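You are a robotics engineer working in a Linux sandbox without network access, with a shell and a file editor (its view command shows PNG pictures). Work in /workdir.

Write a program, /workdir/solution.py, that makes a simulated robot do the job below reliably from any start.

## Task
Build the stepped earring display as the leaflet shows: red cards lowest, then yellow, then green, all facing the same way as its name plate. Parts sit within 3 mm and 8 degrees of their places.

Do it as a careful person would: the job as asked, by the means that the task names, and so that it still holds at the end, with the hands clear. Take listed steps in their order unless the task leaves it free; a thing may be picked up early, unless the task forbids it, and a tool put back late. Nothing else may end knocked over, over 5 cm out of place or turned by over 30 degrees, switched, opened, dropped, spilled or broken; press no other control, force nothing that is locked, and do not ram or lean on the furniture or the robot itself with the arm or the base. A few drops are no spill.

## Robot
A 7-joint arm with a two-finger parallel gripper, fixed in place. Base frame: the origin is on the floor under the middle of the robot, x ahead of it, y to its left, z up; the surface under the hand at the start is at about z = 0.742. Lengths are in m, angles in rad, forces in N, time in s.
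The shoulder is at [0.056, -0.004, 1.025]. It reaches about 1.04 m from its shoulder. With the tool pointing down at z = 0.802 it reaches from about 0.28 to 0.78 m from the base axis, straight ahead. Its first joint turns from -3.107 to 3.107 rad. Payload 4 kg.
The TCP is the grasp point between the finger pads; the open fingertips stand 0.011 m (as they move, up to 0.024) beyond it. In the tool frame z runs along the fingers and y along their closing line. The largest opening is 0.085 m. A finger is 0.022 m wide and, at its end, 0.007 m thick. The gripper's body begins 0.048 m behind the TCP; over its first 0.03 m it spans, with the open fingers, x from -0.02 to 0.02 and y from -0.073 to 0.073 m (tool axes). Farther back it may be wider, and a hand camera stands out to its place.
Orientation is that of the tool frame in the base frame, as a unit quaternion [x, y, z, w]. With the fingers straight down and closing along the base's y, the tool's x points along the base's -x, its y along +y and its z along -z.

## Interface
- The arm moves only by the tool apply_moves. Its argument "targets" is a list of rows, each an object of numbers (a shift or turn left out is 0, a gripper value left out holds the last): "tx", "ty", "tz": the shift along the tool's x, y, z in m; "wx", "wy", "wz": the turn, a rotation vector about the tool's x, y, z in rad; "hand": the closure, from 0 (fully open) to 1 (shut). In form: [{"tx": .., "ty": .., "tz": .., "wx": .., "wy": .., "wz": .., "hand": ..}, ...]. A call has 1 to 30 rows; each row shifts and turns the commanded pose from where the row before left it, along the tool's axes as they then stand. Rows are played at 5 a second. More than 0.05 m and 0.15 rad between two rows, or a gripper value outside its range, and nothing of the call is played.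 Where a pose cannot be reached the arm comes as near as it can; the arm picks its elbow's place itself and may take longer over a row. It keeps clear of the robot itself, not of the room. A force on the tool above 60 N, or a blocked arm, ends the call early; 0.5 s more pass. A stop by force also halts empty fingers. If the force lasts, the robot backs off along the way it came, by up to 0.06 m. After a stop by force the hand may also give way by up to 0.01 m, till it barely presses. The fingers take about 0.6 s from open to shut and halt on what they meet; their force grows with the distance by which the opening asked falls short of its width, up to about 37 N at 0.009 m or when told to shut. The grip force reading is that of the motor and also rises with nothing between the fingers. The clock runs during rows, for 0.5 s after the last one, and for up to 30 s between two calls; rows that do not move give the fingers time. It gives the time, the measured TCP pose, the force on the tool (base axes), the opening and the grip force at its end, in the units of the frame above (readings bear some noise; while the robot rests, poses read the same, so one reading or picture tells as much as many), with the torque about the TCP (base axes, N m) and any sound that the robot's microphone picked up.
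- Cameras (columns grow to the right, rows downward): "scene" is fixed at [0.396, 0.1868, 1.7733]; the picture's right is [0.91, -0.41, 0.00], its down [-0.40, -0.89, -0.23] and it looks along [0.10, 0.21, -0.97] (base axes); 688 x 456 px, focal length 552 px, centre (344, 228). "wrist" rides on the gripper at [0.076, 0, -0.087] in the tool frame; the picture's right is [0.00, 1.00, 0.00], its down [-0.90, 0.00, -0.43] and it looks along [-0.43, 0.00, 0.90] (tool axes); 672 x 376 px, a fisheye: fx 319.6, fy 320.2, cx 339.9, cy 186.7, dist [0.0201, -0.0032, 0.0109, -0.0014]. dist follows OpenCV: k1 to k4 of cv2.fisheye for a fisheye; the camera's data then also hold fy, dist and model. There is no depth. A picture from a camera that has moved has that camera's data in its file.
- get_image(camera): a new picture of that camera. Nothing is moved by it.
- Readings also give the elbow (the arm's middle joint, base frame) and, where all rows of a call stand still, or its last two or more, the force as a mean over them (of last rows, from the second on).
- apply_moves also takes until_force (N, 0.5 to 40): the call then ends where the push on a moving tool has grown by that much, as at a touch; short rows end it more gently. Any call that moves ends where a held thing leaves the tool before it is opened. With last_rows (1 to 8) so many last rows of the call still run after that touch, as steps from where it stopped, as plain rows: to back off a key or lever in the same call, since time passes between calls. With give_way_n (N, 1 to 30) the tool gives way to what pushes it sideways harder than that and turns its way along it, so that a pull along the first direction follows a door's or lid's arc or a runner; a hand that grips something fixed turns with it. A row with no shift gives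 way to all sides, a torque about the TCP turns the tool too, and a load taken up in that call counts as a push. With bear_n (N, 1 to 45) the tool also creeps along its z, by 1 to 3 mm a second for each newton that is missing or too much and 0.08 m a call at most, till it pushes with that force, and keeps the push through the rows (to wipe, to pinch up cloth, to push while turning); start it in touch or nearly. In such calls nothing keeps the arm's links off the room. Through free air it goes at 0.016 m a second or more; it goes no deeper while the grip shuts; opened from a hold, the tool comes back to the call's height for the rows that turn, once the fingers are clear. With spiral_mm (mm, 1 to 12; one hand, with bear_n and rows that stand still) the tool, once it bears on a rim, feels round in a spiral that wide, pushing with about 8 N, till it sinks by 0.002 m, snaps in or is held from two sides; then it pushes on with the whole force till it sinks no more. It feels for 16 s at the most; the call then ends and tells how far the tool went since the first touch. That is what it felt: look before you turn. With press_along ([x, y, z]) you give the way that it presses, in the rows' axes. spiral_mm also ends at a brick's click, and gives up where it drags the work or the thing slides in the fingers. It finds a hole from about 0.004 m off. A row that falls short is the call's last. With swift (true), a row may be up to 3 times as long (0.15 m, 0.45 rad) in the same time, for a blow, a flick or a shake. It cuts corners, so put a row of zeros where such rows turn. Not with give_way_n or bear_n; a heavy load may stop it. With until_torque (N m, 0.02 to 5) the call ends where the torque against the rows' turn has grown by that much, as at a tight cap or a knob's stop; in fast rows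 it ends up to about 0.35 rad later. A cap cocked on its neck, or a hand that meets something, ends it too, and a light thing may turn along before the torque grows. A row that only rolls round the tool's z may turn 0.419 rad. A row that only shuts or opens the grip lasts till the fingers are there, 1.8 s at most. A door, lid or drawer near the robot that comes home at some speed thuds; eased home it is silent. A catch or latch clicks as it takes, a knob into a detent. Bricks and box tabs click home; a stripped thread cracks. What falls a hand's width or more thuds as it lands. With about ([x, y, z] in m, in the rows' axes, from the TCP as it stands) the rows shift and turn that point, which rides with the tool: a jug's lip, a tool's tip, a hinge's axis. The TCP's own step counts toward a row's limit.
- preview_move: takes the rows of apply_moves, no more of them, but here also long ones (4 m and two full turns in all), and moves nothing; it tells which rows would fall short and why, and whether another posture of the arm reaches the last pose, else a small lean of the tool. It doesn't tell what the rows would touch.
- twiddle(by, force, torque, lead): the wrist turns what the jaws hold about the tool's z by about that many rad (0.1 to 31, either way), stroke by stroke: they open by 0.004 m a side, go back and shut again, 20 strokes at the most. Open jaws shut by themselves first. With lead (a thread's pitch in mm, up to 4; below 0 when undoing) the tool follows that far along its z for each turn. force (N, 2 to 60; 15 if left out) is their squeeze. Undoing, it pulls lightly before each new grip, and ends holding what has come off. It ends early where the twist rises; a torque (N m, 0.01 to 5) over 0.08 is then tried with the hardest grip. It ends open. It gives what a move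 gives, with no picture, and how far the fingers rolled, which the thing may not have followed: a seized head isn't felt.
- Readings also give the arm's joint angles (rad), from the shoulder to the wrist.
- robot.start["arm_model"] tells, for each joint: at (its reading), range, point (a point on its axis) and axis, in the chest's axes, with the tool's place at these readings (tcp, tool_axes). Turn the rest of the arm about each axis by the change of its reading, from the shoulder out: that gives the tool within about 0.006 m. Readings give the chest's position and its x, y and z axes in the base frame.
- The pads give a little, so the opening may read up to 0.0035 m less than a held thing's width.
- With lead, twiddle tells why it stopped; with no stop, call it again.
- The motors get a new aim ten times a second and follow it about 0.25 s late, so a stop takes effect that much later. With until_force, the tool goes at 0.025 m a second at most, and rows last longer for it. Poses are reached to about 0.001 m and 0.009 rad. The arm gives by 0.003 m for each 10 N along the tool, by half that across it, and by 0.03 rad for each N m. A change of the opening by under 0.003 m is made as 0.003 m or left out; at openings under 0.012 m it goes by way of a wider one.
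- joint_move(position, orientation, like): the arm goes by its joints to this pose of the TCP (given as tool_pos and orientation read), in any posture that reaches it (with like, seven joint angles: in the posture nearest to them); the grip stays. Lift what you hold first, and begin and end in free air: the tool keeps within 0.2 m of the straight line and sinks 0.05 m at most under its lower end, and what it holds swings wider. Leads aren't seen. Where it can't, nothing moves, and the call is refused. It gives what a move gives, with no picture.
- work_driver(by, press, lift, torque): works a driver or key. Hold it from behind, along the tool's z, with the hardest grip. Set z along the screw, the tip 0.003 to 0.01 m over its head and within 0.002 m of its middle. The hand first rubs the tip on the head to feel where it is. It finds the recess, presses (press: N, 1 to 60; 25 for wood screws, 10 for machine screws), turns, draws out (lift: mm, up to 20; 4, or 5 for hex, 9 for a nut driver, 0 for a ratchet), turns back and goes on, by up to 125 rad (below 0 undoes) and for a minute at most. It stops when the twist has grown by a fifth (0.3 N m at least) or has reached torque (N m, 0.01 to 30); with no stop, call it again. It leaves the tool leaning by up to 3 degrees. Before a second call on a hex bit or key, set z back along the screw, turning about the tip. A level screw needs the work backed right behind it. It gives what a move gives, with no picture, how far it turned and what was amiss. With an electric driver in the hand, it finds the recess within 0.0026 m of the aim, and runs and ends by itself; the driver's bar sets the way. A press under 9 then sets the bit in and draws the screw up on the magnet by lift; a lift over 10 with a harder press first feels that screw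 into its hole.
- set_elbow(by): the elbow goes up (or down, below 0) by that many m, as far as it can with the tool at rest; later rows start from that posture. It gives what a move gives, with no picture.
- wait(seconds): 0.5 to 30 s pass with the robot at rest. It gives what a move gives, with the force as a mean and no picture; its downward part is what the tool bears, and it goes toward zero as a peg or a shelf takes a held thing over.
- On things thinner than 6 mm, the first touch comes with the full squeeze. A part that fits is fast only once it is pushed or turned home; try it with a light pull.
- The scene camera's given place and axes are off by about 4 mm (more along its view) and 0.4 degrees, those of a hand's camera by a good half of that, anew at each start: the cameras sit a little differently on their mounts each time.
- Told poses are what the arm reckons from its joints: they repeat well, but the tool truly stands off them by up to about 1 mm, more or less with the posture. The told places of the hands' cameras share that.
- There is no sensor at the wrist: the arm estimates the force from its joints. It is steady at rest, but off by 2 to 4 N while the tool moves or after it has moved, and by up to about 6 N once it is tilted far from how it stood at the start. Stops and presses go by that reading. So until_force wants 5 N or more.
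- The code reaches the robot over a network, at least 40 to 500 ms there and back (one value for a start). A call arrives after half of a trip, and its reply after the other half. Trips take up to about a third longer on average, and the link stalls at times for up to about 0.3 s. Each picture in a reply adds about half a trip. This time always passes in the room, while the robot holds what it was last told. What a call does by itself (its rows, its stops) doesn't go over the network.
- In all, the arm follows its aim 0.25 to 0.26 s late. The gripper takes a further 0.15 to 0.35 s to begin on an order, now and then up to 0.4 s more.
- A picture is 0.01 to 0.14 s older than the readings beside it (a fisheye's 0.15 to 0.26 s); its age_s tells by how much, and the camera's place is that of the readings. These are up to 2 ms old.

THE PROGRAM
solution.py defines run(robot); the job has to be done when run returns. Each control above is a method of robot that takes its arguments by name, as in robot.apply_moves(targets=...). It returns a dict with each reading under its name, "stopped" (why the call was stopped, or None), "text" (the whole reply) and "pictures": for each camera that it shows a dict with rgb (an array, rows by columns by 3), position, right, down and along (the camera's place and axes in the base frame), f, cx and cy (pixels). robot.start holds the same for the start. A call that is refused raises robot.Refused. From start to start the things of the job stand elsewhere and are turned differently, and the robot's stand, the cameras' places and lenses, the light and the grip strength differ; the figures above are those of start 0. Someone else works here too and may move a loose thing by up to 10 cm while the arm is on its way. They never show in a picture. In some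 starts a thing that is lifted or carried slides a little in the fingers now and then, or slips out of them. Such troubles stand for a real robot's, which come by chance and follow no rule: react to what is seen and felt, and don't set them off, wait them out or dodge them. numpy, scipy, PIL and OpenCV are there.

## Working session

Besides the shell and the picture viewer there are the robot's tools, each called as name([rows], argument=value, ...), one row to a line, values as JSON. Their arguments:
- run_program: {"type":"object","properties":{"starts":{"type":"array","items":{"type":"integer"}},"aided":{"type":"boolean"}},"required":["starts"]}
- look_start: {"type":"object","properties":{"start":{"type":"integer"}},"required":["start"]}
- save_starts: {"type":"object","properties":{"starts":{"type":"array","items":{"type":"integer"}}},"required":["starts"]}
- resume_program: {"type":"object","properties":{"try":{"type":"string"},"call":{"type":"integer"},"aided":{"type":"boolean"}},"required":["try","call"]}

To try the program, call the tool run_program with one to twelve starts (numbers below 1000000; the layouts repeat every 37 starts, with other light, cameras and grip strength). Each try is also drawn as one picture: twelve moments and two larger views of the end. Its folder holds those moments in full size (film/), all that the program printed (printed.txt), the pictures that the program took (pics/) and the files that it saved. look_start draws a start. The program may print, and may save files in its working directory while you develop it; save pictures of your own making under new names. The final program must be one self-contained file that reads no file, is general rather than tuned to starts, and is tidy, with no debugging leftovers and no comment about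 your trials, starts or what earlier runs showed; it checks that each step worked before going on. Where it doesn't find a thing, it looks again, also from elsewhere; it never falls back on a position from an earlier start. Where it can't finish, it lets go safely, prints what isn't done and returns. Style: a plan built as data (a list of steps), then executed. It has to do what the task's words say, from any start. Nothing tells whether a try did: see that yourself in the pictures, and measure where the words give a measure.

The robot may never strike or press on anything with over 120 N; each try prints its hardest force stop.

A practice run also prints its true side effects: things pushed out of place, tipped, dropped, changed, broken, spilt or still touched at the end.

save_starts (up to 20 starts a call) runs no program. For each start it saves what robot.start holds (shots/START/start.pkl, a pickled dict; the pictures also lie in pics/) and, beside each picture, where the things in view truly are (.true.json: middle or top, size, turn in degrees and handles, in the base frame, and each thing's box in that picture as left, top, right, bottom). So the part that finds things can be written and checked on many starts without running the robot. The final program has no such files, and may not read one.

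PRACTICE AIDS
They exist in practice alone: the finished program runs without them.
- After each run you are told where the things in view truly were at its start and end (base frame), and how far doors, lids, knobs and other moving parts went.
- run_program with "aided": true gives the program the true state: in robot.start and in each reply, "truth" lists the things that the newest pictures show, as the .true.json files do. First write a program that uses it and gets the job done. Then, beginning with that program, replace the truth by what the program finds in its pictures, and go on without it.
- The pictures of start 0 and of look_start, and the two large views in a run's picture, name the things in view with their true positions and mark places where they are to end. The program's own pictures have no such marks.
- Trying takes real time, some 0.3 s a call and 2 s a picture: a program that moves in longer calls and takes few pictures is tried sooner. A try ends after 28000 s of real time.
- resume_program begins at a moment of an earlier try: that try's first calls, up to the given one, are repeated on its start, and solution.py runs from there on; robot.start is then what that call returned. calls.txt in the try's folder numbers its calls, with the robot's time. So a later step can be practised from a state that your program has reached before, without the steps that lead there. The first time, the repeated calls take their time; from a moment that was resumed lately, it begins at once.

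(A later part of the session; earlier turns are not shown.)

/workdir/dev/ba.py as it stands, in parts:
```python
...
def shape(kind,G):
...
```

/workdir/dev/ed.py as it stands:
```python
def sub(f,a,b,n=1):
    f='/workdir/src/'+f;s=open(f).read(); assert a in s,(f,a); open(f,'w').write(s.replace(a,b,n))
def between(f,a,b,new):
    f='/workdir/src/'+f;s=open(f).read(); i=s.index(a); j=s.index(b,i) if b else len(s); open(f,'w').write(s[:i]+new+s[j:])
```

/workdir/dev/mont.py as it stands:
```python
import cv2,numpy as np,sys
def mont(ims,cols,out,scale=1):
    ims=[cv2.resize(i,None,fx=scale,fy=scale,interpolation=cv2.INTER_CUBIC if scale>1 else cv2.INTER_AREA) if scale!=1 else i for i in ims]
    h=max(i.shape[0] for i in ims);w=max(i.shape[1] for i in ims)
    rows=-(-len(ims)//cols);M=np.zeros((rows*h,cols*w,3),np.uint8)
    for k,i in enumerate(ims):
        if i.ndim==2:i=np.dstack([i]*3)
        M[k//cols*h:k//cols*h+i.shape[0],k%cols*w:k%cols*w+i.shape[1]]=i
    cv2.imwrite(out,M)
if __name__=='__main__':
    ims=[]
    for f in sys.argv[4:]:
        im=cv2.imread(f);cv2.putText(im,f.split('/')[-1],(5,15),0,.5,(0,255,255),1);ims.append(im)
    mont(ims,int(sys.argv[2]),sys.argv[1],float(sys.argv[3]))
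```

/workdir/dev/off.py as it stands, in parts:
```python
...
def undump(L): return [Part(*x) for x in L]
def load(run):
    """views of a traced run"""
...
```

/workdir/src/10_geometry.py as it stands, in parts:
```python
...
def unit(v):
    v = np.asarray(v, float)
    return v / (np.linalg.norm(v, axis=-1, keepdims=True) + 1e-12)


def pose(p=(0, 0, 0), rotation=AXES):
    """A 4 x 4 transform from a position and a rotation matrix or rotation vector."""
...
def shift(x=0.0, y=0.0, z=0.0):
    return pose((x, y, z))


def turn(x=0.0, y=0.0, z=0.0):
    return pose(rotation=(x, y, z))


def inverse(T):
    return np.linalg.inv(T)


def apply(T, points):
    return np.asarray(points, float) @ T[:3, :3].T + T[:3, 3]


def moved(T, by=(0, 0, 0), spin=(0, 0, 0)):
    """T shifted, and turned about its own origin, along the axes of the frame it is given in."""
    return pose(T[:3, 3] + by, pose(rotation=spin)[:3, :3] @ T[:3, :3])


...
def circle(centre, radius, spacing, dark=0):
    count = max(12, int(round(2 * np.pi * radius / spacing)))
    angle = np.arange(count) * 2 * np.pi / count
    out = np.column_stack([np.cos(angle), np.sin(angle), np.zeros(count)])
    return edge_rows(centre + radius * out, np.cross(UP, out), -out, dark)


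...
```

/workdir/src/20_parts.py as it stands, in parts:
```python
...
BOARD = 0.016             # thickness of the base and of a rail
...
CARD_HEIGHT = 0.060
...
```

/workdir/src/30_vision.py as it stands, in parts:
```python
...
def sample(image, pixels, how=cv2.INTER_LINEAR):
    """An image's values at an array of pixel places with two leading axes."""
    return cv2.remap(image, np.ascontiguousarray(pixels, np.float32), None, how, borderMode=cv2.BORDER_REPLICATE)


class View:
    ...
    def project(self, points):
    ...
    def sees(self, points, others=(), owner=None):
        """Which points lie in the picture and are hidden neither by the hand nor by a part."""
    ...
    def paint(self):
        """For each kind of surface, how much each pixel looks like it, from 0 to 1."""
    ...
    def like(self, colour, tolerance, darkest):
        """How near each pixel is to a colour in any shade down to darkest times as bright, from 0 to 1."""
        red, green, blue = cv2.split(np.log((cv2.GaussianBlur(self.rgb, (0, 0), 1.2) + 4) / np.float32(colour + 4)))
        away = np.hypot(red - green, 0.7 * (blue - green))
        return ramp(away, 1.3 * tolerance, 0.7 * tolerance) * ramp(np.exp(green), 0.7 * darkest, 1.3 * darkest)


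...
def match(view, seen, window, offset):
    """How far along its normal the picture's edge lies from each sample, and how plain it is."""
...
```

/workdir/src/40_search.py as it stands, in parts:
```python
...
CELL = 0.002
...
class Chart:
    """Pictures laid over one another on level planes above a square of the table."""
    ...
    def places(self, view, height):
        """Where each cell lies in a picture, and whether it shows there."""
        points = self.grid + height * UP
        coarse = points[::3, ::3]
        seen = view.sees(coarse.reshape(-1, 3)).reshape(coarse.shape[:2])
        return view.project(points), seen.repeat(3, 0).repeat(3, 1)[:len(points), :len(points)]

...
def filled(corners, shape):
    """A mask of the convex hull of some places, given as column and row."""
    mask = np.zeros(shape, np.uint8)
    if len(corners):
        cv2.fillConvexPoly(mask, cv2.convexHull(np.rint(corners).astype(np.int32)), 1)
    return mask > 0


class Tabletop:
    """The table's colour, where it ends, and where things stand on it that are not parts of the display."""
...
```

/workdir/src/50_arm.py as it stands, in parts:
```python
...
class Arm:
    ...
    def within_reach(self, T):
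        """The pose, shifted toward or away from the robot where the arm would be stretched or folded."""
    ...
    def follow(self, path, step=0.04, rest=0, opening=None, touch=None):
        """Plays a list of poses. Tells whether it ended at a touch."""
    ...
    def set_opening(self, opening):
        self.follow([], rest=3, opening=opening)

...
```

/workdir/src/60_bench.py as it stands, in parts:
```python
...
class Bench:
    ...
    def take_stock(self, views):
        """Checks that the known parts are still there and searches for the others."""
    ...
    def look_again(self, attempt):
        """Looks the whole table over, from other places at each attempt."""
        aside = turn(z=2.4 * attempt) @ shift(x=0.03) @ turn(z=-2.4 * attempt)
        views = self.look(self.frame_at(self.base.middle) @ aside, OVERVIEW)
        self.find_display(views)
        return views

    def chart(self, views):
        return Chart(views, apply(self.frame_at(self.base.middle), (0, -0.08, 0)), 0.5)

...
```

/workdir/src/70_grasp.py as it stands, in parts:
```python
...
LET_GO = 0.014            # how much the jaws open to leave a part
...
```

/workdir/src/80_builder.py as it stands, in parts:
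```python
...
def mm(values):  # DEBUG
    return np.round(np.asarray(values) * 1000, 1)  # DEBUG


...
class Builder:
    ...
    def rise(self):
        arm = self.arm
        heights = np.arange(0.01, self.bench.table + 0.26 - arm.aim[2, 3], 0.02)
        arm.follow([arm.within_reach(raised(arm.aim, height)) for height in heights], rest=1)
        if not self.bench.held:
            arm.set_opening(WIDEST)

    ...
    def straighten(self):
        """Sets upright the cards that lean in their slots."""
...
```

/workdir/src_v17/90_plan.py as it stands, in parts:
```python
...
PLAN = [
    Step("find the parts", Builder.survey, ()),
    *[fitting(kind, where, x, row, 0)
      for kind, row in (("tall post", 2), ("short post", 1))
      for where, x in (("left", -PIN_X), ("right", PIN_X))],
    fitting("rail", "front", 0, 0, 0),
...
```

View /workdir/pics/m2.png

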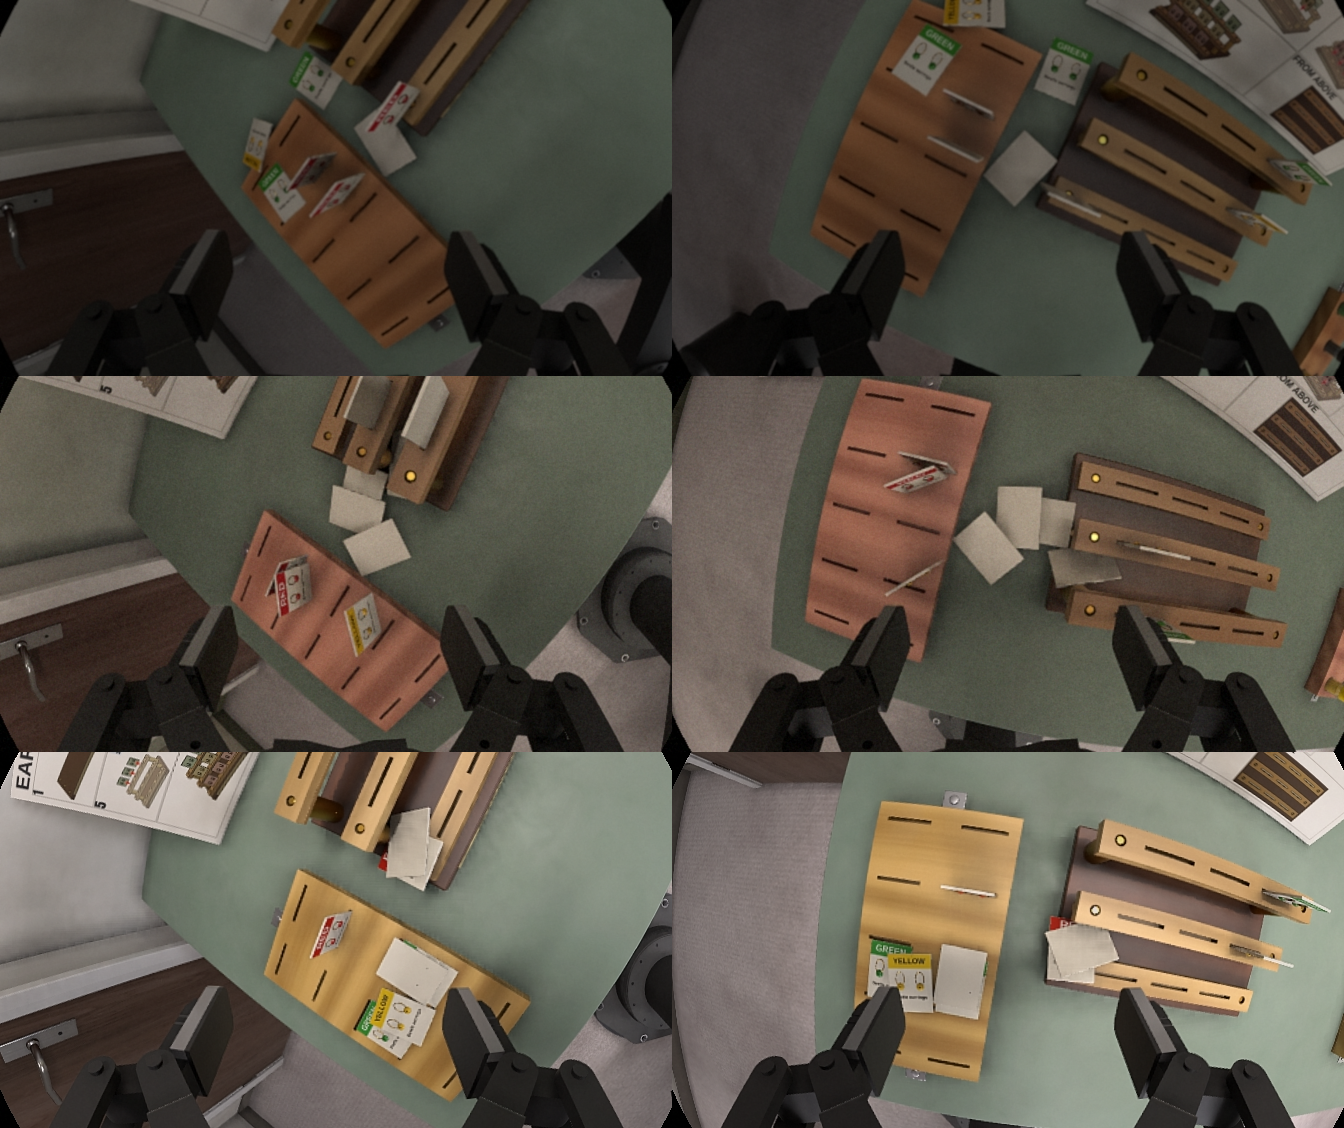

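```bash
cd /workdir && grep -h -E "cage|shut" runs/018_start{67,84}/out.txt | awk '{print $1,$2}' | sort | uniq -c | tr '\n' ';'; cat > dev/b4.py <<'E'
def body(B):
    b,arm=B.bench,B.arm
    B.rise();b.take_stock(b.look_again(0))
    def let_go(axis):
        b.held=None
        arm.set_opening(0.0030)
        print("  cage", mm(arm.opening))
        arm.set_opening(0.0024+LET_GO)
        arm.follow([arm.within_reach(moved(arm.aim, height * axis)) for height in (0.02, 0.05)], step=0.01, rest=2)
    B.let_go=let_go
    for s in PLAN[9:18]: s.action(B,*s.arguments)
    B.approach=lambda *a: 1/0
    B.straighten()
E
python dev/mk.py dev/b4.py '018*t67:60' '018*t85:66' '018*t84:68' '018*t50:60'
```

```text
      2 cage 4.8;      4 cage 5.6;      9 cage 5.9;      3 cage 6.3;      1 cage 7.3;      1 cage 7.8;      1 caged 3.5;      1 caged 3.7;      2 caged 4.4;      2 caged 4.6;      3 caged 4.8;      1 caged 5.3;      1 caged 5.9;      1 caged 6.3;      9 shut 2.2;      9 shut 2.4;      2 shut 21.5;      3 shut 21.7;      2 shut 21.8;      1 shut 22.0;      7 shut 25.9;
```

resume_program(try="018_start67", call=167)

```text
start 67: the program ran to its end; ended at 807 s after 233 calls; force stops 0; side effects: none; picture: runs/025_start67/film.png
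truly, at the start (base frame, m): display base middle [0.343, 0.487, 0.762], turned -36.0 degrees; short post middle [0.46, 0.227, 0.769], turned -105.0 degrees; short post middle [0.441, 0.328, 0.769], turned 81.0 degrees; tall post middle [0.501, 0.42, 0.784], turned -85.0 degrees; tall post middle [0.352, 0.208, 0.784], turned -58.0 degrees; card rail middle [0.206, 0.289, 0.755], turned -38.0 degrees; card rail middle [0.253, 0.326, 0.755], turned -39.0 degrees; card rail middle [0.28, 0.381, 0.755], turned -35.0 degrees; red earring card middle [0.059, 0.6, 0.782], turned -38.0 degrees; red earring card middle [0.044, 0.459, 0.782], turned -38.0 degrees; red earring card middle [0.156, 0.6, 0.782], turned -38.0 degrees; yellow earring card middle [-0.015, 0.506, 0.782], turned -38.0 degrees; yellow earring card middle [0.119, 0.553, 0.782], turned -38.0 degrees; yellow earring card middle [0.134, 0.694, 0.782], turned -38.0 degrees; green earring card middle [0.022, 0.553, 0.782], turned -38.0 degrees; green earring card middle [0.096, 0.647, 0.782], turned -38.0 degrees
truly, at the end (base frame, m): display base middle [0.343, 0.487, 0.762], turned -36.0 degrees; short post middle [0.427, 0.425, 0.785], turned 174.0 degrees; short post middle [0.258, 0.548, 0.785], turned 75.0 degrees; tall post middle [0.29, 0.592, 0.8], turned -76.0 degrees; tall post middle [0.46, 0.469, 0.8], turned -34.0 degrees; card rail middle [0.375, 0.531, 0.831], turned 144.0 degrees; card rail middle [0.343, 0.487, 0.801], turned -36.0 degrees; card rail middle [0.311, 0.442, 0.771], turned 144.0 degrees; red earring card middle [0.312, 0.444, 0.798], turned -36.0 degrees; red earring card middle [0.261, 0.479, 0.798], turned -36.0 degrees; red earring card middle [0.36, 0.406,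 0.798], turned -36.0 degrees; yellow earring card middle [0.394, 0.452, 0.828], turned -36.0 degrees; yellow earring card middle [0.293, 0.524, 0.828], turned -36.0 degrees; yellow earring card middle [0.344, 0.488, 0.828], turned -36.0 degrees; green earring card middle [0.426, 0.494, 0.858], turned -36.0 degrees; green earring card middle [0.376, 0.532, 0.858], turned -36.0 degrees
cpu 21 pics 77
```

resume_program(try="018_start84", call=196)

```text
start 84: the program ran to its end; ended at 963 s after 275 calls; force stops 0; side effects: none; picture: runs/026_start84/film.png
truly, at the start (base frame, m): display base middle [0.697, 0.311, 0.753], turned -61.0 degrees; short post middle [0.828, 0.114, 0.76], turned 130.0 degrees; short post middle [0.905, 0.015, 0.76], turned -65.0 degrees; tall post middle [0.737, 0.067, 0.775], turned 174.0 degrees; tall post middle [0.686, -0.016, 0.775], turned -7.0 degrees; card rail middle [0.465, 0.191, 0.746], turned 120.0 degrees; card rail middle [0.539, 0.164, 0.746], turned -58.0 degrees; card rail middle [0.561, 0.248, 0.746], turned -60.0 degrees; red earring card middle [0.467, 0.504, 0.773], turned -59.0 degrees; red earring card middle [0.403, 0.377, 0.773], turned -59.0 degrees; red earring card middle [0.558, 0.469, 0.773], turned -59.0 degrees; yellow earring card middle [0.364, 0.442, 0.773], turned -59.0 degrees; yellow earring card middle [0.506, 0.438, 0.773], turned -59.0 degrees; yellow earring card middle [0.57, 0.565, 0.773], turned -59.0 degrees; green earring card middle [0.416, 0.473, 0.773], turned -59.0 degrees; green earring card middle [0.518, 0.535, 0.773], turned -59.0 degrees
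truly, at the end (base frame, m): display base middle [0.665, 0.289, 0.753], turned -61.0 degrees; short post middle [0.614, 0.38, 0.776], turned -142.0 degrees; short post middle [0.716, 0.197, 0.776], turned -79.0 degrees; tall post middle [0.662, 0.407, 0.791], turned 174.0 degrees; tall post middle [0.765, 0.224, 0.791], turned -7.0 degrees; card rail middle [0.714, 0.315, 0.822], turned -61.0 degrees; card rail middle [0.665, 0.289, 0.792], turned 119.0 degrees; card rail middle [0.617, 0.261, 0.762], turned -61.0 degrees; red earring card middle [0.616, 0.26, 0.789], turned -61.0 degrees; red earring card middle [0.587, 0.315, 0.789], turned -61.0 degrees; red earring card middle [0.649, 0.209, 0.789], turned -61.0 degrees; yellow earring card middle [0.635, 0.343, 0.819], turned -61.0 degrees; yellow earring card middle [0.668, 0.289, 0.819], turned -61.0 degrees; yellow earring card middle [0.697, 0.236, 0.819], turned -61.0 degrees; green earring card middle [0.712, 0.313, 0.849], turned -61.0 degrees; green earring card middle [0.742, 0.259, 0.849], turned -61.0 degrees
cpu 26 pics 90
```

```bash
cd /workdir && for d in runs/02[56]*; do echo $d; grep -E "cage|PLACED|take cost|CHECK . *[a-z]* card|TROUBLE|Error" $d/out.txt | cut -c1-100| paste -sd' ' | sed 's/ take/\n take/g; s/CHECK/\nCHECK/g' | tr -s ' '; done
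```

```text
runs/025_start67

 take cost 0.0 pitch 0 lean 0.1 0.0 cage 2.2 PLACED 14 [-0.7 -0.2 0.4 34.7 -0.2 -3.4] 0.82 0.78 
 take cost 0.0 pitch -0 lean 0.0 0.0 cage 2.2 PLACED 21 [ 0.4 1.8 0.1 -63.1 0.1 -4.1] 0.70 0.78 
 take cost 0.0 pitch -0 lean 0.5 0.0 cage 2.2 PLACED 28 [ 0.9 0.1 -0.1 -3. 0.3 -1.6] 0.78 0.77 
 take cost 0.3 pitch -0 lean 0.3 0.0 cage 2.2 PLACED 35 [-0.1 1.1 0.1 -3.9 0. -4.1] 0.81 0.76 
 take cost 0.3 pitch 0 lean 0.3 0.0 cage 2.2 PLACED 45 [ 0.2 0.7 0.1 4.8 -0.3 -1.8] 0.68 0.74 
 take cost 0.3 pitch -0 lean 0.2 0.0 cage 2.2 PLACED 52 [ -0.3 1.7 -0. -57.5 -0.2 -12.7] 0.68 0.77 
 take cost 0.3 pitch -0 lean 0.2 0.0 cage 2.2 PLACED 59 [-0.2 0.5 -0.1 6.2 0.2 -2.2] 0.74 0.63 
 take cost 0.3 pitch 0 lean 0.1 0.0 cage 2.2 PLACED 66 [ -0.6 2.5 0.3 -109.2 0.2 -0.3] 0.70 0.73 
 take cost 0.3 pitch 0 lean 0.1 0.0 cage 2.2 PLACED 73 [-0.5 -0.2 0.2 -2.1 0.1 -4.4] 0.78 0.69 
CHECK green card [-0.6 -0. 0.5 2.9 -0.2 -4.3] 0.62 
CHECK green card [ 0.4 1.2 0.2 -67. 0.3 -2.1] 0.65 
CHECK green card [ 0.7 -0.3 0.4 2.1 -0.2 -1.4] 0.67 
CHECK yellow card [ -0.3 0.8 0.3 -7.4 -0.4 -10.4] 0.77 
CHECK yellow card [ 0.1 1.8 0.5 -48.7 0.1 -4.9] 0.84 
CHECK yellow card [ -0.3 1.4 0.4 -58.8 0.6 -6.3] 0.77 
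CHECK red card [-0.1 0.2 0.2 -9.2 0. 6.9] 0.62 
CHECK red card [ -0.5 2.6 0.4 -106.1 0.3 -0.3] 0.79 
CHECK red card [-0.6 -0.2 0.4 -4. -0. -5.5] 0.68 ZeroDivisionError: division by zero
runs/026_start84

 take cost 3.0 pitch -0 lean 0.0 2.9 cage 2.4 PLACED 14 [ -1.6 -2.1 -0.5 113.8 -0.3 2.8] 0.74 0.77 
 take cost 3.1 pitch 0 lean 0.1 2.9 cage 2.4 PLACED 29 [ 0.4 -2.1 -0.6 115.1 -0.2 3.6] 0.86 0.81 
 take cost 3.8 pitch -0 lean 0.2 4.3 cage 2.4 PLACED 38 [ 0.5 -1.9 -0.3 105.8 0.7 3. ] 0.73 0.78 
 take cost 0.7 pitch -0 lean 0.1 0.0 cage 2.4 PLACED 45 [ -1. 1.4 -0.4 -40.8 -0.1 -6.5] 0.78 0.79 
 take cost 0.7 pitch -0 lean 0.1 0.0 cage 2.4 PLACED 53 [ -0.1 2.7 -0.4 -106.7 -0.2 -0.2] 0.81 0.85 
 take cost 3.6 pitch 21 lean 1.7 0.0 cage 2.4 PLACED 64 [ -1.1 3. -0.4 -103.1 -0.5 -1. ] 0.78 0.75 
 take cost 0.2 pitch 0 lean 0.3 0.0 cage 2.4 PLACED 71 [ 0.5 -0.9 -0.4 -2.6 0.2 1.3] 0.83 0.72 
 take cost 0.1 pitch 0 lean 0.2 0.0 cage 2.4 PLACED 78 [ 0.5 -1.7 -0.3 42.9 0. 0.5] 0.78 0.67 
 take cost 0.1 pitch -0 lean 0.3 0.0 cage 2.4 PLACED 86 [ -0.6 2. -0.4 -101.3 -0.2 6.8] 0.69 0.66 
CHECK green card [ -1.3 -2.5 0.2 121.2 -0.2 2.8] 0.74 
CHECK green card [ 0.3 -2.4 0.2 119. 0.4 -0.1] 0.72 
CHECK green card [ 0.1 -2.4 0.1 117.2 0.1 1.6] 0.72 
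CHECK yellow card [-1. -0.3 0.2 4.6 -0.1 -0.9] 0.80 
CHECK yellow card [ -0.4 2.6 0. -99. -0.1 3.2] 0.81 
CHECK yellow card [ -1.3 2.7 0.2 -100.8 -0.4 4.5] 0.80 
CHECK red card [ 0.2 -1.1 0.2 4.9 0.1 0.3] 0.71 
CHECK red card [ 0.3 -1.4 0.2 22.5 -0.1 3.8] 0.70 
CHECK red card [ -1. 1.8 -0.1 -114.2 -0.3 -2.8] 0.72 ZeroDivisionError: division by zero
```

```bash
cd /workdir && cat > dev/b5.py <<'E'
def body(B):
    b,arm=B.bench,B.arm
    for start in (0.0164,0.0):
        for ask in (1.5,2.5,3.0,3.5,4.0,4.5,5.0):
            out=[]
            for k in range(5):
                arm.set_opening(start);t=arm.reading['t'];arm.set_opening(ask/1000);out.append(arm.opening)
            print(start,ask,mm(out),'%.1f'%(arm.reading['t']-t))
    print(arm.reading['text'][:600])
    arm.set_opening(0.0164)
    for ask in (8,7,6,5,4,3,2.5,3,3.5,4,5): arm.set_opening(ask/1000);print(ask,mm(arm.opening),arm.reading['t'],end='; ')
E
python dev/mk.py dev/b5.py '018*t67:60'
```

```text
(no output)
```

resume_program(try="018_start67", call=167)

```text
start 67: the program ran to its end; ended at 607 s after 153 calls; force stops 0; side effects: none; picture: runs/027_start67/film.png
truly, at the start (base frame, m): display base middle [0.343, 0.487, 0.762], turned -36.0 degrees; short post middle [0.46, 0.227, 0.769], turned -105.0 degrees; short post middle [0.441, 0.328, 0.769], turned 81.0 degrees; tall post middle [0.501, 0.42, 0.784], turned -85.0 degrees; tall post middle [0.352, 0.208, 0.784], turned -58.0 degrees; card rail middle [0.206, 0.289, 0.755], turned -38.0 degrees; card rail middle [0.253, 0.326, 0.755], turned -39.0 degrees; card rail middle [0.28, 0.381, 0.755], turned -35.0 degrees; red earring card middle [0.059, 0.6, 0.782], turned -38.0 degrees; red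 earring card middle [0.044, 0.459, 0.782], turned -38.0 degrees; red earring card middle [0.156, 0.6, 0.782], turned -38.0 degrees; yellow earring card middle [-0.015, 0.506, 0.782], turned -38.0 degrees; yellow earring card middle [0.119, 0.553, 0.782], turned -38.0 degrees; yellow earring card middle [0.134, 0.694, 0.782], turned -38.0 degrees; green earring card middle [0.022, 0.553, 0.782], turned -38.0 degrees; green earring card middle [0.096, 0.647, 0.782], turned -38.0 degrees
truly, at the end (base frame, m): display base middle [0.343, 0.487, 0.762], turned -36.0 degrees; short post middle [0.427, 0.425, 0.785], turned 174.0 degrees; short post middle [0.258, 0.548, 0.785], turned 75.0 degrees; tall post middle [0.29, 0.592, 0.8], turned -76.0 degrees; tall post middle [0.46, 0.469, 0.8], turned -34.0 degrees; card rail middle [0.375, 0.531, 0.831], turned 144.0 degrees; card rail middle [0.343, 0.487, 0.801], turned -36.0 degrees; card rail middle [0.311, 0.442, 0.771], turned 144.0 degrees; red earring card middle [0.059, 0.6, 0.782], turned -38.0 degrees; red earring card middle [0.044, 0.459, 0.782], turned -38.0 degrees; red earring card middle [0.156, 0.6, 0.782], turned -38.0 degrees; yellow earring card middle [-0.015, 0.506, 0.782], turned -38.0 degrees; yellow earring card middle [0.119, 0.553, 0.782], turned -38.0 degrees; yellow earring card middle [0.134, 0.694, 0.782], turned -38.0 degrees; green earring card middle [0.022, 0.553, 0.782], turned -38.0 degrees; green earring card middle [0.096, 0.647, 0.782], turned -38.0 degrees
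cpu 0 pics 0
```

```bash
cd /workdir && cat $(ls -d runs/* | tail -1)/out.txt
```

```text
0.0164 1.5 [0. 0. 0. 0. 0.] 1.7
0.0164 2.5 [1.9 1.9 1.9 1.9 1.5] 1.8
0.0164 3.0 [3.7 3.3 2.2 3.  4.1] 2.1
0.0164 3.5 [3.7 3.7 3.3 4.4 3. ] 1.7
0.0164 4.0 [3.7 4.8 4.1 4.1 3.7] 1.8
0.0164 4.5 [3.7 5.2 4.1 4.4 4.8] 1.7
0.0164 5.0 [5.6 5.6 5.2 4.8 5.6] 1.7
0.0 1.5 [0. 0. 0. 0. 0.] 1.4
0.0 2.5 [1.9 1.9 1.9 1.9 1.9] 1.5
0.0 3.0 [1.9 1.9 1.9 1.9 1.9] 1.7
0.0 3.5 [4.1 4.1 4.1 4.1 4.1] 1.8
0.0 4.0 [4.1 4.1 4.1 4.1 4.1] 1.7
0.0 4.5 [4.1 4.1 4.1 4.1 4.1] 1.9
0.0 5.0 [5.9 5.9 5.9 5.9 5.9] 1.6
t: 590.5
tool_pos: [0.3619, 0.5385, 0.9368]
orientation: [0.936, -0.304, -0.169, -0.055]
ft_force: [2.4, 0.9, 0.6]
mean force: [2.21, 0.77, 0.53]
moment: [-0.22, 0.38, -0.16]
opening: 0.0059
grasp_force: 0.0
joint angles: [0.75, 0.855, -0.309, 0.995, -0.131, 1.312, -1.552]
elbow: [0.295, 0.212, 1.302]
joints allow a turn about the tool's z of: [1.745, -5.236]
chest position: [-0.0, 0.0001, 1.0247]
chest axes: [[1.0, 0.0, 0.0], [0.0, 1.0, 0.0], [0.0, 0.0, 1.0]]
8 8.1 593.5; 7 8.1 594.8; 6 5.9 596.6; 5 5.9 597.9; 4 4.1 599.3; 3 4.1 600.6; 2.5 4.1 601.9; 3 4.1 603.2; 3.5 4.1 604.5; 4 4.1 605.9; 5 4.1 607.2; 
```

```bash
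cd /workdir && sed -i 's/0.0030/0.0040/' dev/b4.py && python dev/mk.py dev/b4.py '018*t67:60' '018*t85:66' '018*t84:68' '018*t50:60'; cat > dev/lean.py <<'E'
import sys,glob,re
for r in sys.argv[1:]:
  for d in sorted(glob.glob('/workdir/runs/'+r+'*')):
    print(d.split('/')[-1]);card=False;chk=[]
    num=lambda s:re.findall(r'-?\d+\.?\d*',s)
    for l in open(d+'/out.txt'):
        if re.match(r'(tall|short|rail|red|green|yellow) ',l): card='card' in l;downs=0
        if card and 'take cost' in l: lean=num(l)[-1]
        if card and '  down' in l: downs+=1;dn=num(l)
        if card and 'cage ' in l: cage=num(l)[0]
        if card and 'PLACED' in l: n=num(l);print(' lean',lean,'tries',downs,'y,z,rx',dn[1:4],'cage',cage,'-> y',n[2],'rx',n[4])
        if 'CHECK' in l and 'card' in l: n=num(l);chk.append('%s/%.0f'%(n[1],float(n[3])));card=False
        if 'leaning' in l: print('  check',*chk);chk=[]
E
```

```text
(no output)
```

resume_program(try="018_start67", call=167)

```text
start 67: the program ran to its end; ended at 817 s after 238 calls; force stops 0; side effects: none; picture: runs/028_start67/film.png
truly, at the start (base frame, m): display base middle [0.343, 0.487, 0.762], turned -36.0 degrees; short post middle [0.46, 0.227, 0.769], turned -105.0 degrees; short post middle [0.441, 0.328, 0.769], turned 81.0 degrees; tall post middle [0.501, 0.42, 0.784], turned -85.0 degrees; tall post middle [0.352, 0.208, 0.784], turned -58.0 degrees; card rail middle [0.206, 0.289, 0.755], turned -38.0 degrees; card rail middle [0.253, 0.326, 0.755], turned -39.0 degrees; card rail middle [0.28, 0.381, 0.755], turned -35.0 degrees; red earring card middle [0.059, 0.6, 0.782], turned -38.0 degrees; red earring card middle [0.044, 0.459, 0.782], turned -38.0 degrees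; red earring card middle [0.156, 0.6, 0.782], turned -38.0 degrees; yellow earring card middle [-0.015, 0.506, 0.782], turned -38.0 degrees; yellow earring card middle [0.119, 0.553, 0.782], turned -38.0 degrees; yellow earring card middle [0.134, 0.694, 0.782], turned -38.0 degrees; green earring card middle [0.022, 0.553, 0.782], turned -38.0 degrees; green earring card middle [0.096, 0.647, 0.782], turned -38.0 degrees
truly, at the end (base frame, m): display base middle [0.343, 0.487, 0.762], turned -36.0 degrees; short post middle [0.427, 0.425, 0.785], turned 174.0 degrees; short post middle [0.258, 0.548, 0.785], turned 75.0 degrees; tall post middle [0.29, 0.592, 0.8], turned -76.0 degrees; tall post middle [0.46, 0.469, 0.8], turned -34.0 degrees; card rail middle [0.375, 0.53, 0.831], turned 144.0 degrees; card rail middle [0.342, 0.486, 0.801], turned -36.0 degrees; card rail middle [0.31, 0.441, 0.771], turned 144.0 degrees; red earring card middle [0.31, 0.441, 0.798], turned -36.0 degrees; red earring card middle [0.262, 0.48, 0.798], turned -36.0 degrees; red earring card middle [0.361, 0.407, 0.798], turned -36.0 degrees; yellow earring card middle [0.393, 0.451, 0.828], turned -36.0 degrees; yellow earring card middle [0.293, 0.525, 0.828], turned -36.0 degrees; yellow earring card middle [0.344, 0.487, 0.828], turned -36.0 degrees; green earring card middle [0.427, 0.495, 0.858], turned -36.0 degrees; green earring card middle [0.374, 0.53, 0.858], turned -36.0 degrees
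cpu 22 pics 79
```

resume_program(try="018_start84", call=196)

```text
start 84: the program ran to its end; ended at 980 s after 287 calls; force stops 0; side effects: none; picture: runs/029_start84/film.png
truly, at the start (base frame, m): display base middle [0.697, 0.311, 0.753], turned -61.0 degrees; short post middle [0.828, 0.114, 0.76], turned 130.0 degrees; short post middle [0.905, 0.015, 0.76], turned -65.0 degrees; tall post middle [0.737, 0.067, 0.775], turned 174.0 degrees; tall post middle [0.686, -0.016, 0.775], turned -7.0 degrees; card rail middle [0.465, 0.191, 0.746], turned 120.0 degrees; card rail middle [0.539, 0.164, 0.746], turned -58.0 degrees; card rail middle [0.561, 0.248, 0.746], turned -60.0 degrees; red earring card middle [0.467, 0.504, 0.773], turned -59.0 degrees; red earring card middle [0.403, 0.377, 0.773], turned -59.0 degrees; red earring card middle [0.558, 0.469, 0.773], turned -59.0 degrees; yellow earring card middle [0.364, 0.442, 0.773], turned -59.0 degrees; yellow earring card middle [0.506, 0.438, 0.773], turned -59.0 degrees; yellow earring card middle [0.57, 0.565, 0.773], turned -59.0 degrees; green earring card middle [0.416, 0.473, 0.773], turned -59.0 degrees; green earring card middle [0.518, 0.535, 0.773], turned -59.0 degrees
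truly, at the end (base frame, m): display base middle [0.665, 0.289, 0.753], turned -61.0 degrees; short post middle [0.614, 0.38, 0.776], turned -142.0 degrees; short post middle [0.716, 0.197, 0.776], turned -79.0 degrees; tall post middle [0.662, 0.407, 0.791], turned 173.0 degrees; tall post middle [0.765, 0.224, 0.791], turned -7.0 degrees; card rail middle [0.713, 0.315, 0.822], turned -61.0 degrees; card rail middle [0.665, 0.289, 0.792], turned 119.0 degrees; card rail middle [0.617, 0.261, 0.762], turned -61.0 degrees; red earring card middle [0.616, 0.261, 0.789], turned -61.0 degrees; red earring card middle [0.589, 0.317, 0.789], turned -61.0 degrees; red earring card middle [0.647, 0.207, 0.789], turned -61.0 degrees; yellow earring card middle [0.637, 0.345, 0.819], turned -61.0 degrees; yellow earring card middle [0.667, 0.29, 0.819], turned -61.0 degrees; yellow earring card middle [0.694, 0.235, 0.819], turned -61.0 degrees; green earring card middle [0.713, 0.315, 0.849], turned -61.0 degrees; green earring card middle [0.741, 0.26, 0.849], turned -61.0 degrees
cpu 27 pics 95
```

```bash
cd /workdir && python dev/lean.py 028 029
```

```text
028_start67
 lean 0.0 tries 2 y,z,rx ['0.3', '0.6', '2.6'] cage 2.2 -> y 1.4 rx -32.4
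 lean 0.0 tries 1 y,z,rx ['-0.', '0.3', '-0.1'] cage 2.2 -> y -0.3 rx -2.5
 lean 0.0 tries 1 y,z,rx ['0.1', '1.2', '-2.2'] cage 2.2 -> y 1.5 rx -57.8
 lean 0.0 tries 2 y,z,rx ['0.1', '1.', '-2.9'] cage 2.2 -> y 3.7 rx -112.4
 lean 0.0 tries 3 y,z,rx ['0.2', '1.7', '0.8'] cage 2.2 -> y 1.9 rx -69.2
 lean 0.0 tries 1 y,z,rx ['0.1', '0.7', '-1.9'] cage 2.2 -> y -0.2 rx -1.3
 lean 0.0 tries 1 y,z,rx ['0.4', '1.5', '-1.3'] cage 2.2 -> y 3.1 rx -110.7
 lean 0.0 tries 1 y,z,rx ['-0.', '1.3', '1.'] cage 2.2 -> y -0.1 rx -1.8
 lean 0.0 tries 2 y,z,rx ['0.6', '1.2', '3.7'] cage 2.2 -> y 1.6 rx -67.2
  check 0.8/0 0.1/8 1.6/-53 3.2/-109 2./-62 1.6/-63 3./-112 -0.2/-4 1.5/-70
029_start84
 lean 2.9 tries 2 y,z,rx ['0.2', '0.2', '1.4'] cage 2.4 -> y -1.2 rx 50.6
 lean 2.9 tries 5 y,z,rx ['0.2', '0.2', '-2.4'] cage 2.4 -> y -0.8 rx 33.8
 lean 4.3 tries 9 y,z,rx ['-0.3', '-0.2', '-6.1'] cage 2.4 -> y -1.6 rx 117.1
 lean 0.0 tries 1 y,z,rx ['0.6', '0.5', '2.'] cage 2.4 -> y 0.4 rx -1.4
 lean 0.0 tries 5 y,z,rx ['-0.4', '0.1', '3.9'] cage 2.4 -> y 0.3 rx -1.9
 lean 0.0 tries 1 y,z,rx ['-0.', '-0.', '-1.6'] cage 2.4 -> y 1.2 rx -28.9
 lean 0.0 tries 1 y,z,rx ['0.5', '-0.2', '1.1'] cage 2.4 -> y 1.9 rx -111.1
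 lean 0.0 tries 1 y,z,rx ['0.1', '-0.1', '-4.4'] cage 2.4 -> y -0.7 rx -0.9
 lean 0.0 tries 5 y,z,rx ['0.5', '-0.8', '3.8'] cage 2.4 -> y 0. rx 1.2
  check -2.2/117 0.2/14 -2./117 2.9/-103 3./-100 0.2/5 2./-110 -0.6/6 0.1/2
```

```bash
cd /workdir && for d in runs/00[5-9]* runs/01* runs/020*; do [ -f $d/out.txt ] && awk -v n=$(basename $d) '/^(tall|short|rail|red|green|yellow) /{cur=$1;k++} /SLID by touch/{v=$NF; if(v>2||v<-2) s=s" "k cur":t"v} /slide .*SLID/{s=s" "k cur":"$2} /slipped/{s=s" "k cur":DROP"} END{if(s) print n,k,s}' $d/out.txt; done; sed -n 1,19p dev/t9.py
```

```text
016_start11 16  9green:15.4 11yellow:3.5 11yellow:14.7
016_start14 16  10green:15.4 10green:4.9 12yellow:13.3 15red:3.5
016_start19 16  9green:15.4 9green:4.9 9green:15.4
016_start21 16  9green:4.2
016_start9 16  3short:DROP 3short:DROP 9green:2.8
017_start41 16  1tall:DROP 12yellow:t9.1 12yellow:t3.4 13yellow:t7.4
017_start44 16  8green:DROP
017_start53 16  3short:2.1 13yellow:DROP
018_start50 16  2tall:11.9 8green:DROP
018_start60 16  9green:t6.0 10green:DROP
018_start62 16  3short:1.4 13yellow:t4.9
018_start85 16  11yellow:DROP 14red:t4.4
020_start105 7  7rail:DROP
020_start45 7  7rail:DROP
020_start50 4  3short:21.7
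020_start62 2  2tall:DROP
exec(open('/workdir/dev/off.py').read())
ims=[]
for r in sys.argv[1:]:
    log,get=load(r);k=[i for i,e in enumerate(log) if e['loose']][0];e=log[k+2]
    views=[get(i,e['mount']) for i in range(11)]
    parts=undump(e['built'])+undump(e['loose']);b=parts[0].middle;sh=np.array([0.056,-0.004])
    F=pose((*b[:2],e['table']),(0,0,np.arctan2(*(b[:2]-sh)[::-1])-np.pi/2))
    xs=np.arange(-.55,.65,.003);ys=np.arange(.25,-.75,-.003)
    P=apply(F,np.stack([*np.meshgrid(xs,ys),np.zeros((len(ys),len(xs)))],-1))
    L=[]
    for v in views:
        s=v.sees(P.reshape(-1,3)).reshape(P.shape[:2]);im=sample(v.rgb,v.project(P));im[~s]=np.nan;L.append(im)
    im=np.nan_to_num(np.nanmedian(L,0)).astype(np.uint8)[:,:,::-1].copy()
    top=Tabletop(Chart(views,apply(F,(0,-.08,0)),.5),parts)
    for f,c in((top.room,(0,0,255)),(top.inland,(255,0,0))):
        m=(f(P.reshape(-1,3))>0.001).reshape(P.shape[:2]);im[m&~ndimage.binary_erosion(m)]=c
    s=apply(inverse(F),(*sh,0));cv2.circle(im,(int((s[0]+.55)/.003),int((.25-s[1])/.003)),5,(0,255,255),-1)
    ims.append(im)
mont(ims,3,'pics/m1.png')
```

```bash
cd /workdir && for r in 020_start105 020_start45; do tail -12 runs/$r/out.txt | cut -c1-140; grep -B2 "left the tool" runs/$r/moves.txt | cut -c1-220; done; python dev/t9.py '018*t50' '018*t67' '018*t84' '018*t85' '018*t45' '018*t60' 2>/dev/null
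```

```text
 t: 415.0
tool_pos: [0.1678, 0.5867, 1.0697]
orientation: [0.998, -0.055, 0.003, 0.0]
ft_force: [1.5, -2.3, -2.0]
moment: [0.37, -0.01, 0.07]
opening: 0.0
grasp_force: 20.9
joint angles: [1.395, 0.745, 0.01, 0.681, -0.002, 1.716, -1.496]
elbow: [0.116, 0.2802, 1.3342]
joints allow a turn about the tool's z of: [1.745, -4.887]
chest position: [0.0, 0.0002, 1.0249]
chest axes: [[1.0, 0.0, 0.0], [0.0, 1.0, 0.0], [0.0, 0.0, 1.0]]
 t: 402.9
tool_pos: [0.2606, 0.5467, 1.0594]
orientation: [0.932, -0.362, 0.001, 0.0]
ft_force: [0.4, -0.6, 0.7]
moment: [0.03, 0.06, 0.12]
opening: 0.0
grasp_force: 31.4
joint angles: [1.121, 0.709, -0.255, 0.805, 0.168, 1.644, -2.044]
elbow: [0.184, 0.2429, 1.3449]
joints allow a turn about the tool's z of: [1.047, -5.411]
chest position: [0.0001, -0.0001, 1.0248]
chest axes: [[1.0, 0.0, 0.0], [0.0, 1.0, 0.0], [0.0, 0.0, 1.0]]
```

View /workdir/pics/m1.png

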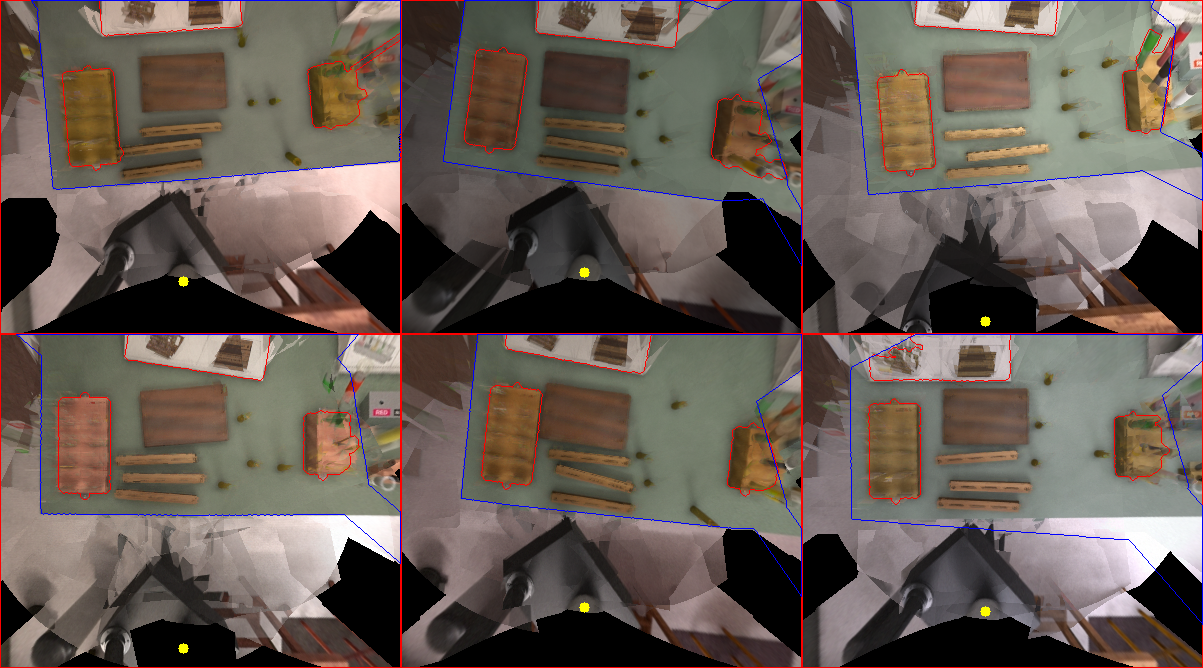

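```bash
cd /workdir && for r in 020_start105 020_start45; do grep -n -B8 -A8 slipped runs/$r/out.txt | cut -c1-150; done; grep -h "slide" runs/01[678]*/out.txt | awk '$NF>25 || $(NF-1)>25' | awk '$2>1.5' | head
```

```text
92-  display [ 0.3  0.1  0.1  0.  -0.   0.3] 0.93
93-  down [ 0.8 -0.   1.9 -0.9 -2.1  0. ] [0.7, -2.2, 1.8] [0.27, 0.08, 0.09]
94- PLACED 65 [ 0.5 -0.6  0.2  0.   0.   1.3] 0.91 0.89
95- take cost 0.0 pitch 0 lean 0.0 0.0
96-  part 66 [ 0.6 -0.4  0.  -0.  -0.   5.8] 0.82
97-  part 67 [-0.2  0.1  0.3 -0.   0.  -1.1] 0.86
98-  shut 2.4 [1.3, -0.9, -0.8]
99-INJECTED 6 [168.8 586.5 920.1]
100:the part has slipped out of the fingers
101-                                                             ~~~~~~^^
102-  File "solution.py", line 1213, in rise
103-    arm.follow([arm.within_reach(raised(arm.aim, height)) for height in heights], rest=1)
104-    ~~~~~~~~~~^^^^^^^^^^^^^^^^^^^^^^^^^^^^^^^^^^^^^^^^^^^^^^^^^^^^^^^^^^^^^^^^^^^^^^^^^^^
105-  File "solution.py", line 866, in follow
106-    raise Trouble("the arm fell short of its goal")
107-<run_path>.Trouble: the arm fell short of its goal
108- t: 415.0
85-  display [-0.   0.   0.5  0.  -0.   0.3] 0.87
86-  down [-0.  -0.   0.4 -2.2 -0.8 -1.4] [-0.4, -0.3, 0.4] [0.06, -0.06, 0.03]
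87- PLACED 59 [ 0.2 -0.2  0.1  0.   0.  -2.3] 0.83 0.81
88- take cost 0.0 pitch -0 lean 0.0 0.0
89-  part 60 [ -0.2  -0.8  -0.   -0.   -0.  -13. ] 0.81
90-  part 61 [0.1 0.  0.1 0.  0.  0.7] 0.83
91-  shut 2.4 [-0.6, 0.4, 0.6]
92-INJECTED 5 [260.7 547.5 908.9]
93:the part has slipped out of the fingers
94-                                                             ~~~~~~^^
95-  File "solution.py", line 1213, in rise
96-    arm.follow([arm.within_reach(raised(arm.aim, height)) for height in heights], rest=1)
97-    ~~~~~~~~~~^^^^^^^^^^^^^^^^^^^^^^^^^^^^^^^^^^^^^^^^^^^^^^^^^^^^^^^^^^^^^^^^^^^^^^^^^^^
98-  File "solution.py", line 866, in follow
99-    raise Trouble("the arm fell short of its goal")
100-<run_path>.Trouble: the arm fell short of its goal
101- t: 402.9
  slide 15.4 0.00 0.46  held 101 [  0.    0.  -15.4   0.8   0.    0.4] 0.67 2.3 SLID
  slide 3.5 0.46 0.70  held 134 [-0.2 -0.  -3.5 -0.7 -0.   0.1] 0.73 2.3 SLID
  slide 14.7 0.22 0.50  held 137 [  0.   -0.2 -14.7  -0.6  -0.   -0.2] 0.57 2.3 SLID
  slide 15.4 0.00 0.45  held 95 [  0.1  -0.  -15.4   1.1   0.1  -0.2] 0.60 2.4 SLID
  slide 4.9 0.52 0.95  held 97 [ 0.  -0.  -4.9  0.4  0.1 -0.1] 0.76 2.4 SLID
  slide 13.3 0.00 0.94  held 111 [ -0.2  -0.  -13.3   1.6  -0.1   0.1] 0.75 2.4 SLID
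  slide 3.5 0.62 0.92  held 146 [-0.3 -0.  -3.5 -0.8 -0.2 -0.1] 0.78 2.4 SLID
  slide 15.4 0.00 0.59  held 81 [  0.    0.  -15.4   0.6   0.    0.1] 0.64 2.3 SLID
  slide 4.9 0.53 0.88  held 82 [-0.1 -0.2 -4.9 -1.3 -0.  -0. ] 0.52 2.3 SLID
  slide 15.4 0.00 0.53  held 100 [  0.1  -0.5 -15.4  -0.5  -0.   -0. ] 0.53 2.3 SLID
```

```bash
cd /workdir && cp -r src src_v24 && cat > /tmp/e.py <<'E'
exec(open('/workdir/dev/ed.py').read())
between('40_search.py','class Tabletop:','def is_there','''class Tabletop:
    """The table's colour and extent, the cards' holder, and the things that are not of this job.

    edge is a pose on the table's near edge before the robot, with its y pointing inland.
    """

    def __init__(self, chart, known, robot):
        self.corner, self.grid = chart.corner, chart.grid
        around = apply(known[0].pose, list(itertools.product(np.linspace(-0.16, 0.16, 40), (-0.095, 0.095), [0])))
        self.colour = np.median(np.vstack([sample(view.rgb, view.project(around)[None])[0, view.sees(around, known)]
                                           for view in chart.views]), axis=0)
        bare = np.zeros(self.grid.shape[:2], bool)
        votes = np.zeros(bare.shape)
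        for view in chart.views:
            pixels, seen = chart.places(view, 0)
            alike = ndimage.binary_opening(sample(view.like(self.colour, 0.08, 0.3), pixels) > 0.5, iterations=2)
            bare |= seen & alike
            votes += seen * (alike - 0.5)
        self.edge = self.find_edge(ndimage.gaussian_filter(1.0 * (votes > 0), 2), robot)
        inside = (self.grid - self.edge[:3, 3]) @ self.edge[:3, 1] > 0
        labels = ndimage.label(ndimage.binary_opening(inside & (votes > 0), iterations=3))[0]
        self.top = self.footprint(self.grid[labels == np.bincount(labels.ravel(), minlength=2)[1:].argmax() + 1])
        covered = self.top & ~bare
        for part in known:
            if not part.slotted:
                covered &= ~self.footprint(part.skin)
        covered = ndimage.binary_fill_holes(ndimage.binary_opening(covered, np.ones((7, 7))))
        covered = ndimage.binary_propagation(ndimage.binary_erosion(covered, iterations=12), mask=covered)
        cards = self.footprint([part.middle for part in known if part.slotted])
        self.holder = ndimage.binary_propagation(cards & covered, mask=covered)
        self.things = covered & ~self.holder
        self.fields = [CELL * (ndimage.distance_transform_edt(~mask) - ndimage.distance_transform_edt(mask))
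                       for mask in (self.things, self.holder)]

    def find_edge(self, tableness, robot):
        """The straight line before the robot across which the table's colour sets in most sharply."""
        def step(edge):
            inland, outside = self.read(tableness, apply(edge, sides)).reshape(-1, 2).mean(0)
            return inland - outside

        sides = np.array(list(itertools.product(np.linspace(-0.3, 0.4, 70), (0.006, -0.006), [0])))
        return max((robot @ turn(z=angle) @ shift(y=ahead)
                    for angle in np.arange(-0.4, 0.4, 0.008) for ahead in np.arange(0.12, 0.6, 0.003)), key=step)

    def footprint(self, points):
        return filled((np.reshape(points, (-1, 3)) - self.corner)[:, :2] / CELL, self.grid.shape[:2])

    def read(self, field, points):
        cells = (np.asarray(points) - self.corner)[:, 1::-1] / CELL
        return ndimage.map_coordinates(field, cells.T, order=1, mode="nearest")

    def from_things(self, points):
        """How far points lie from the other things, seen from above; below 0 over them."""
        return self.read(self.fields[0], points)

    def from_holder(self, points):
        return self.read(self.fields[1], points)

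    def inland(self, points):
        return apply(inverse(self.edge), points)[..., 1]


def share(views, part, others, surface, *axes):
    """How much the points of a grid in a part's frame look like a kind of surface."""
    points = apply(part.pose, list(itertools.product(*axes)))
    votes = [sample(view.paint[surface], view.project(points)[None])[0, view.sees(points, set(others) - {part})]
             for view in views]
    return float(np.concatenate([[0], *votes]).mean())


def band_share(views, card, others):
    heights = CARD_HEIGHT - np.array([0.004, 0.008, 0.013])
    return share(views, card, others, card.kind.split()[0], np.linspace(-0.019, 0.019, 9), [0], heights)


def colouring(views, part, others):
    """How far a part has its own colour in the pictures, up to 1."""
    if part.shape.family == "post":
        return share(views, part, others, "yellow", [0], [0], np.linspace(0.1, 0.9, 9) * part.shape.height)
    if part.shape.family != "card":
        return share(views, part, others, "wood", np.linspace(-0.09, 0.09, 9), (-0.008, 0.008), [BOARD])
    views = [view for view in views if unit(part.middle - view.eye) @ part.pose[:3, 1] > 0.2]
    body = share(views, part, others, part.kind.split()[0], (-0.018, 0, 0.018), [0], (0.022, 0.029, 0.036))
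    return band_share(views, part, others) - body


''')
E
python /tmp/e.py && cat > dev/t9.py <<'E'
exec(open('/workdir/dev/off.py').read())
ims=[]
for r in sys.argv[1:]:
    log,get=load(r);k=[i for i,e in enumerate(log) if e['loose']][0];e=log[k+2]
    views=[get(i,e['mount']) for i in range(11)]
    parts=undump(e['built'])+undump(e['loose']);b=parts[0].middle;sh=np.array([0.056,-0.004])
    F=pose((*b[:2],e['table']),(0,0,np.arctan2(*(b[:2]-sh)[::-1])-np.pi/2))
    xs=np.arange(-.55,.6,.005);ys=np.arange(.25,-.45,-.005)
    P=apply(F,np.stack([*np.meshgrid(xs,ys),np.zeros((len(ys),len(xs)))],-1))
    L=[]
    for v in views:
        s=v.sees(P.reshape(-1,3)).reshape(P.shape[:2]);im=sample(v.rgb,v.project(P));im[~s]=np.nan;L.append(im)
    im=np.nan_to_num(np.nanmedian(L,0)).astype(np.uint8)[:,:,::-1].copy()
    t=time.time();top=Tabletop(Chart(views,apply(F,(0,-.08,0)),.5),parts,pose((*sh,e['table']),F[:3,:3]));t=time.time()-t
    for f,c in((top.from_things,(0,0,255)),(top.from_holder,(0,255,255)),(top.inland,(255,0,0)),(lambda p:top.read(1.*top.top,p)-.5,(255,255,0))):
        m=(f(P.reshape(-1,3))>0.001).reshape(P.shape[:2]);im[m&~ndimage.binary_erosion(m,border_value=1)]=c
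    berth=apply(top.edge,(.32,0,0));s=apply(inverse(F),berth);cv2.circle(im,(int((s[0]+.55)/.005),int((.25-s[1])/.005)),3,(0,255,255),-1)
    print(r[-3:],'%.0f %.0f'%(-1000*top.inland(np.array([*sh,0])),1000*top.from_things([berth])[0]),end='; ')
    ims.append(im)
print(t)
mont(ims,6,'pics/m1.png')
E
python dev/t9.py $(cd runs; ls -d 016* 017* 018*) 2>/dev/null
```

```text
t10 408 206; t11 405 135; t14 282 203; t19 414 184; t21 270 126; rt9 294 196; t40 363 149; t41 297 145; t42 333 164; t43 309 129; t44 312 155; t47 411 203; t48 405 136; t53 510 217; t58 273 121; t59 375 129; t68 372 109; t71 402 217; 105 372 110; t45 282 146; t50 306 169; t54 294 168; t55 384 131; t56 414 184; t60 279 152; t62 267 140; t67 270 118; t84 408 205; t85 402 137; t96 378 127; 1.0378048419952393
```

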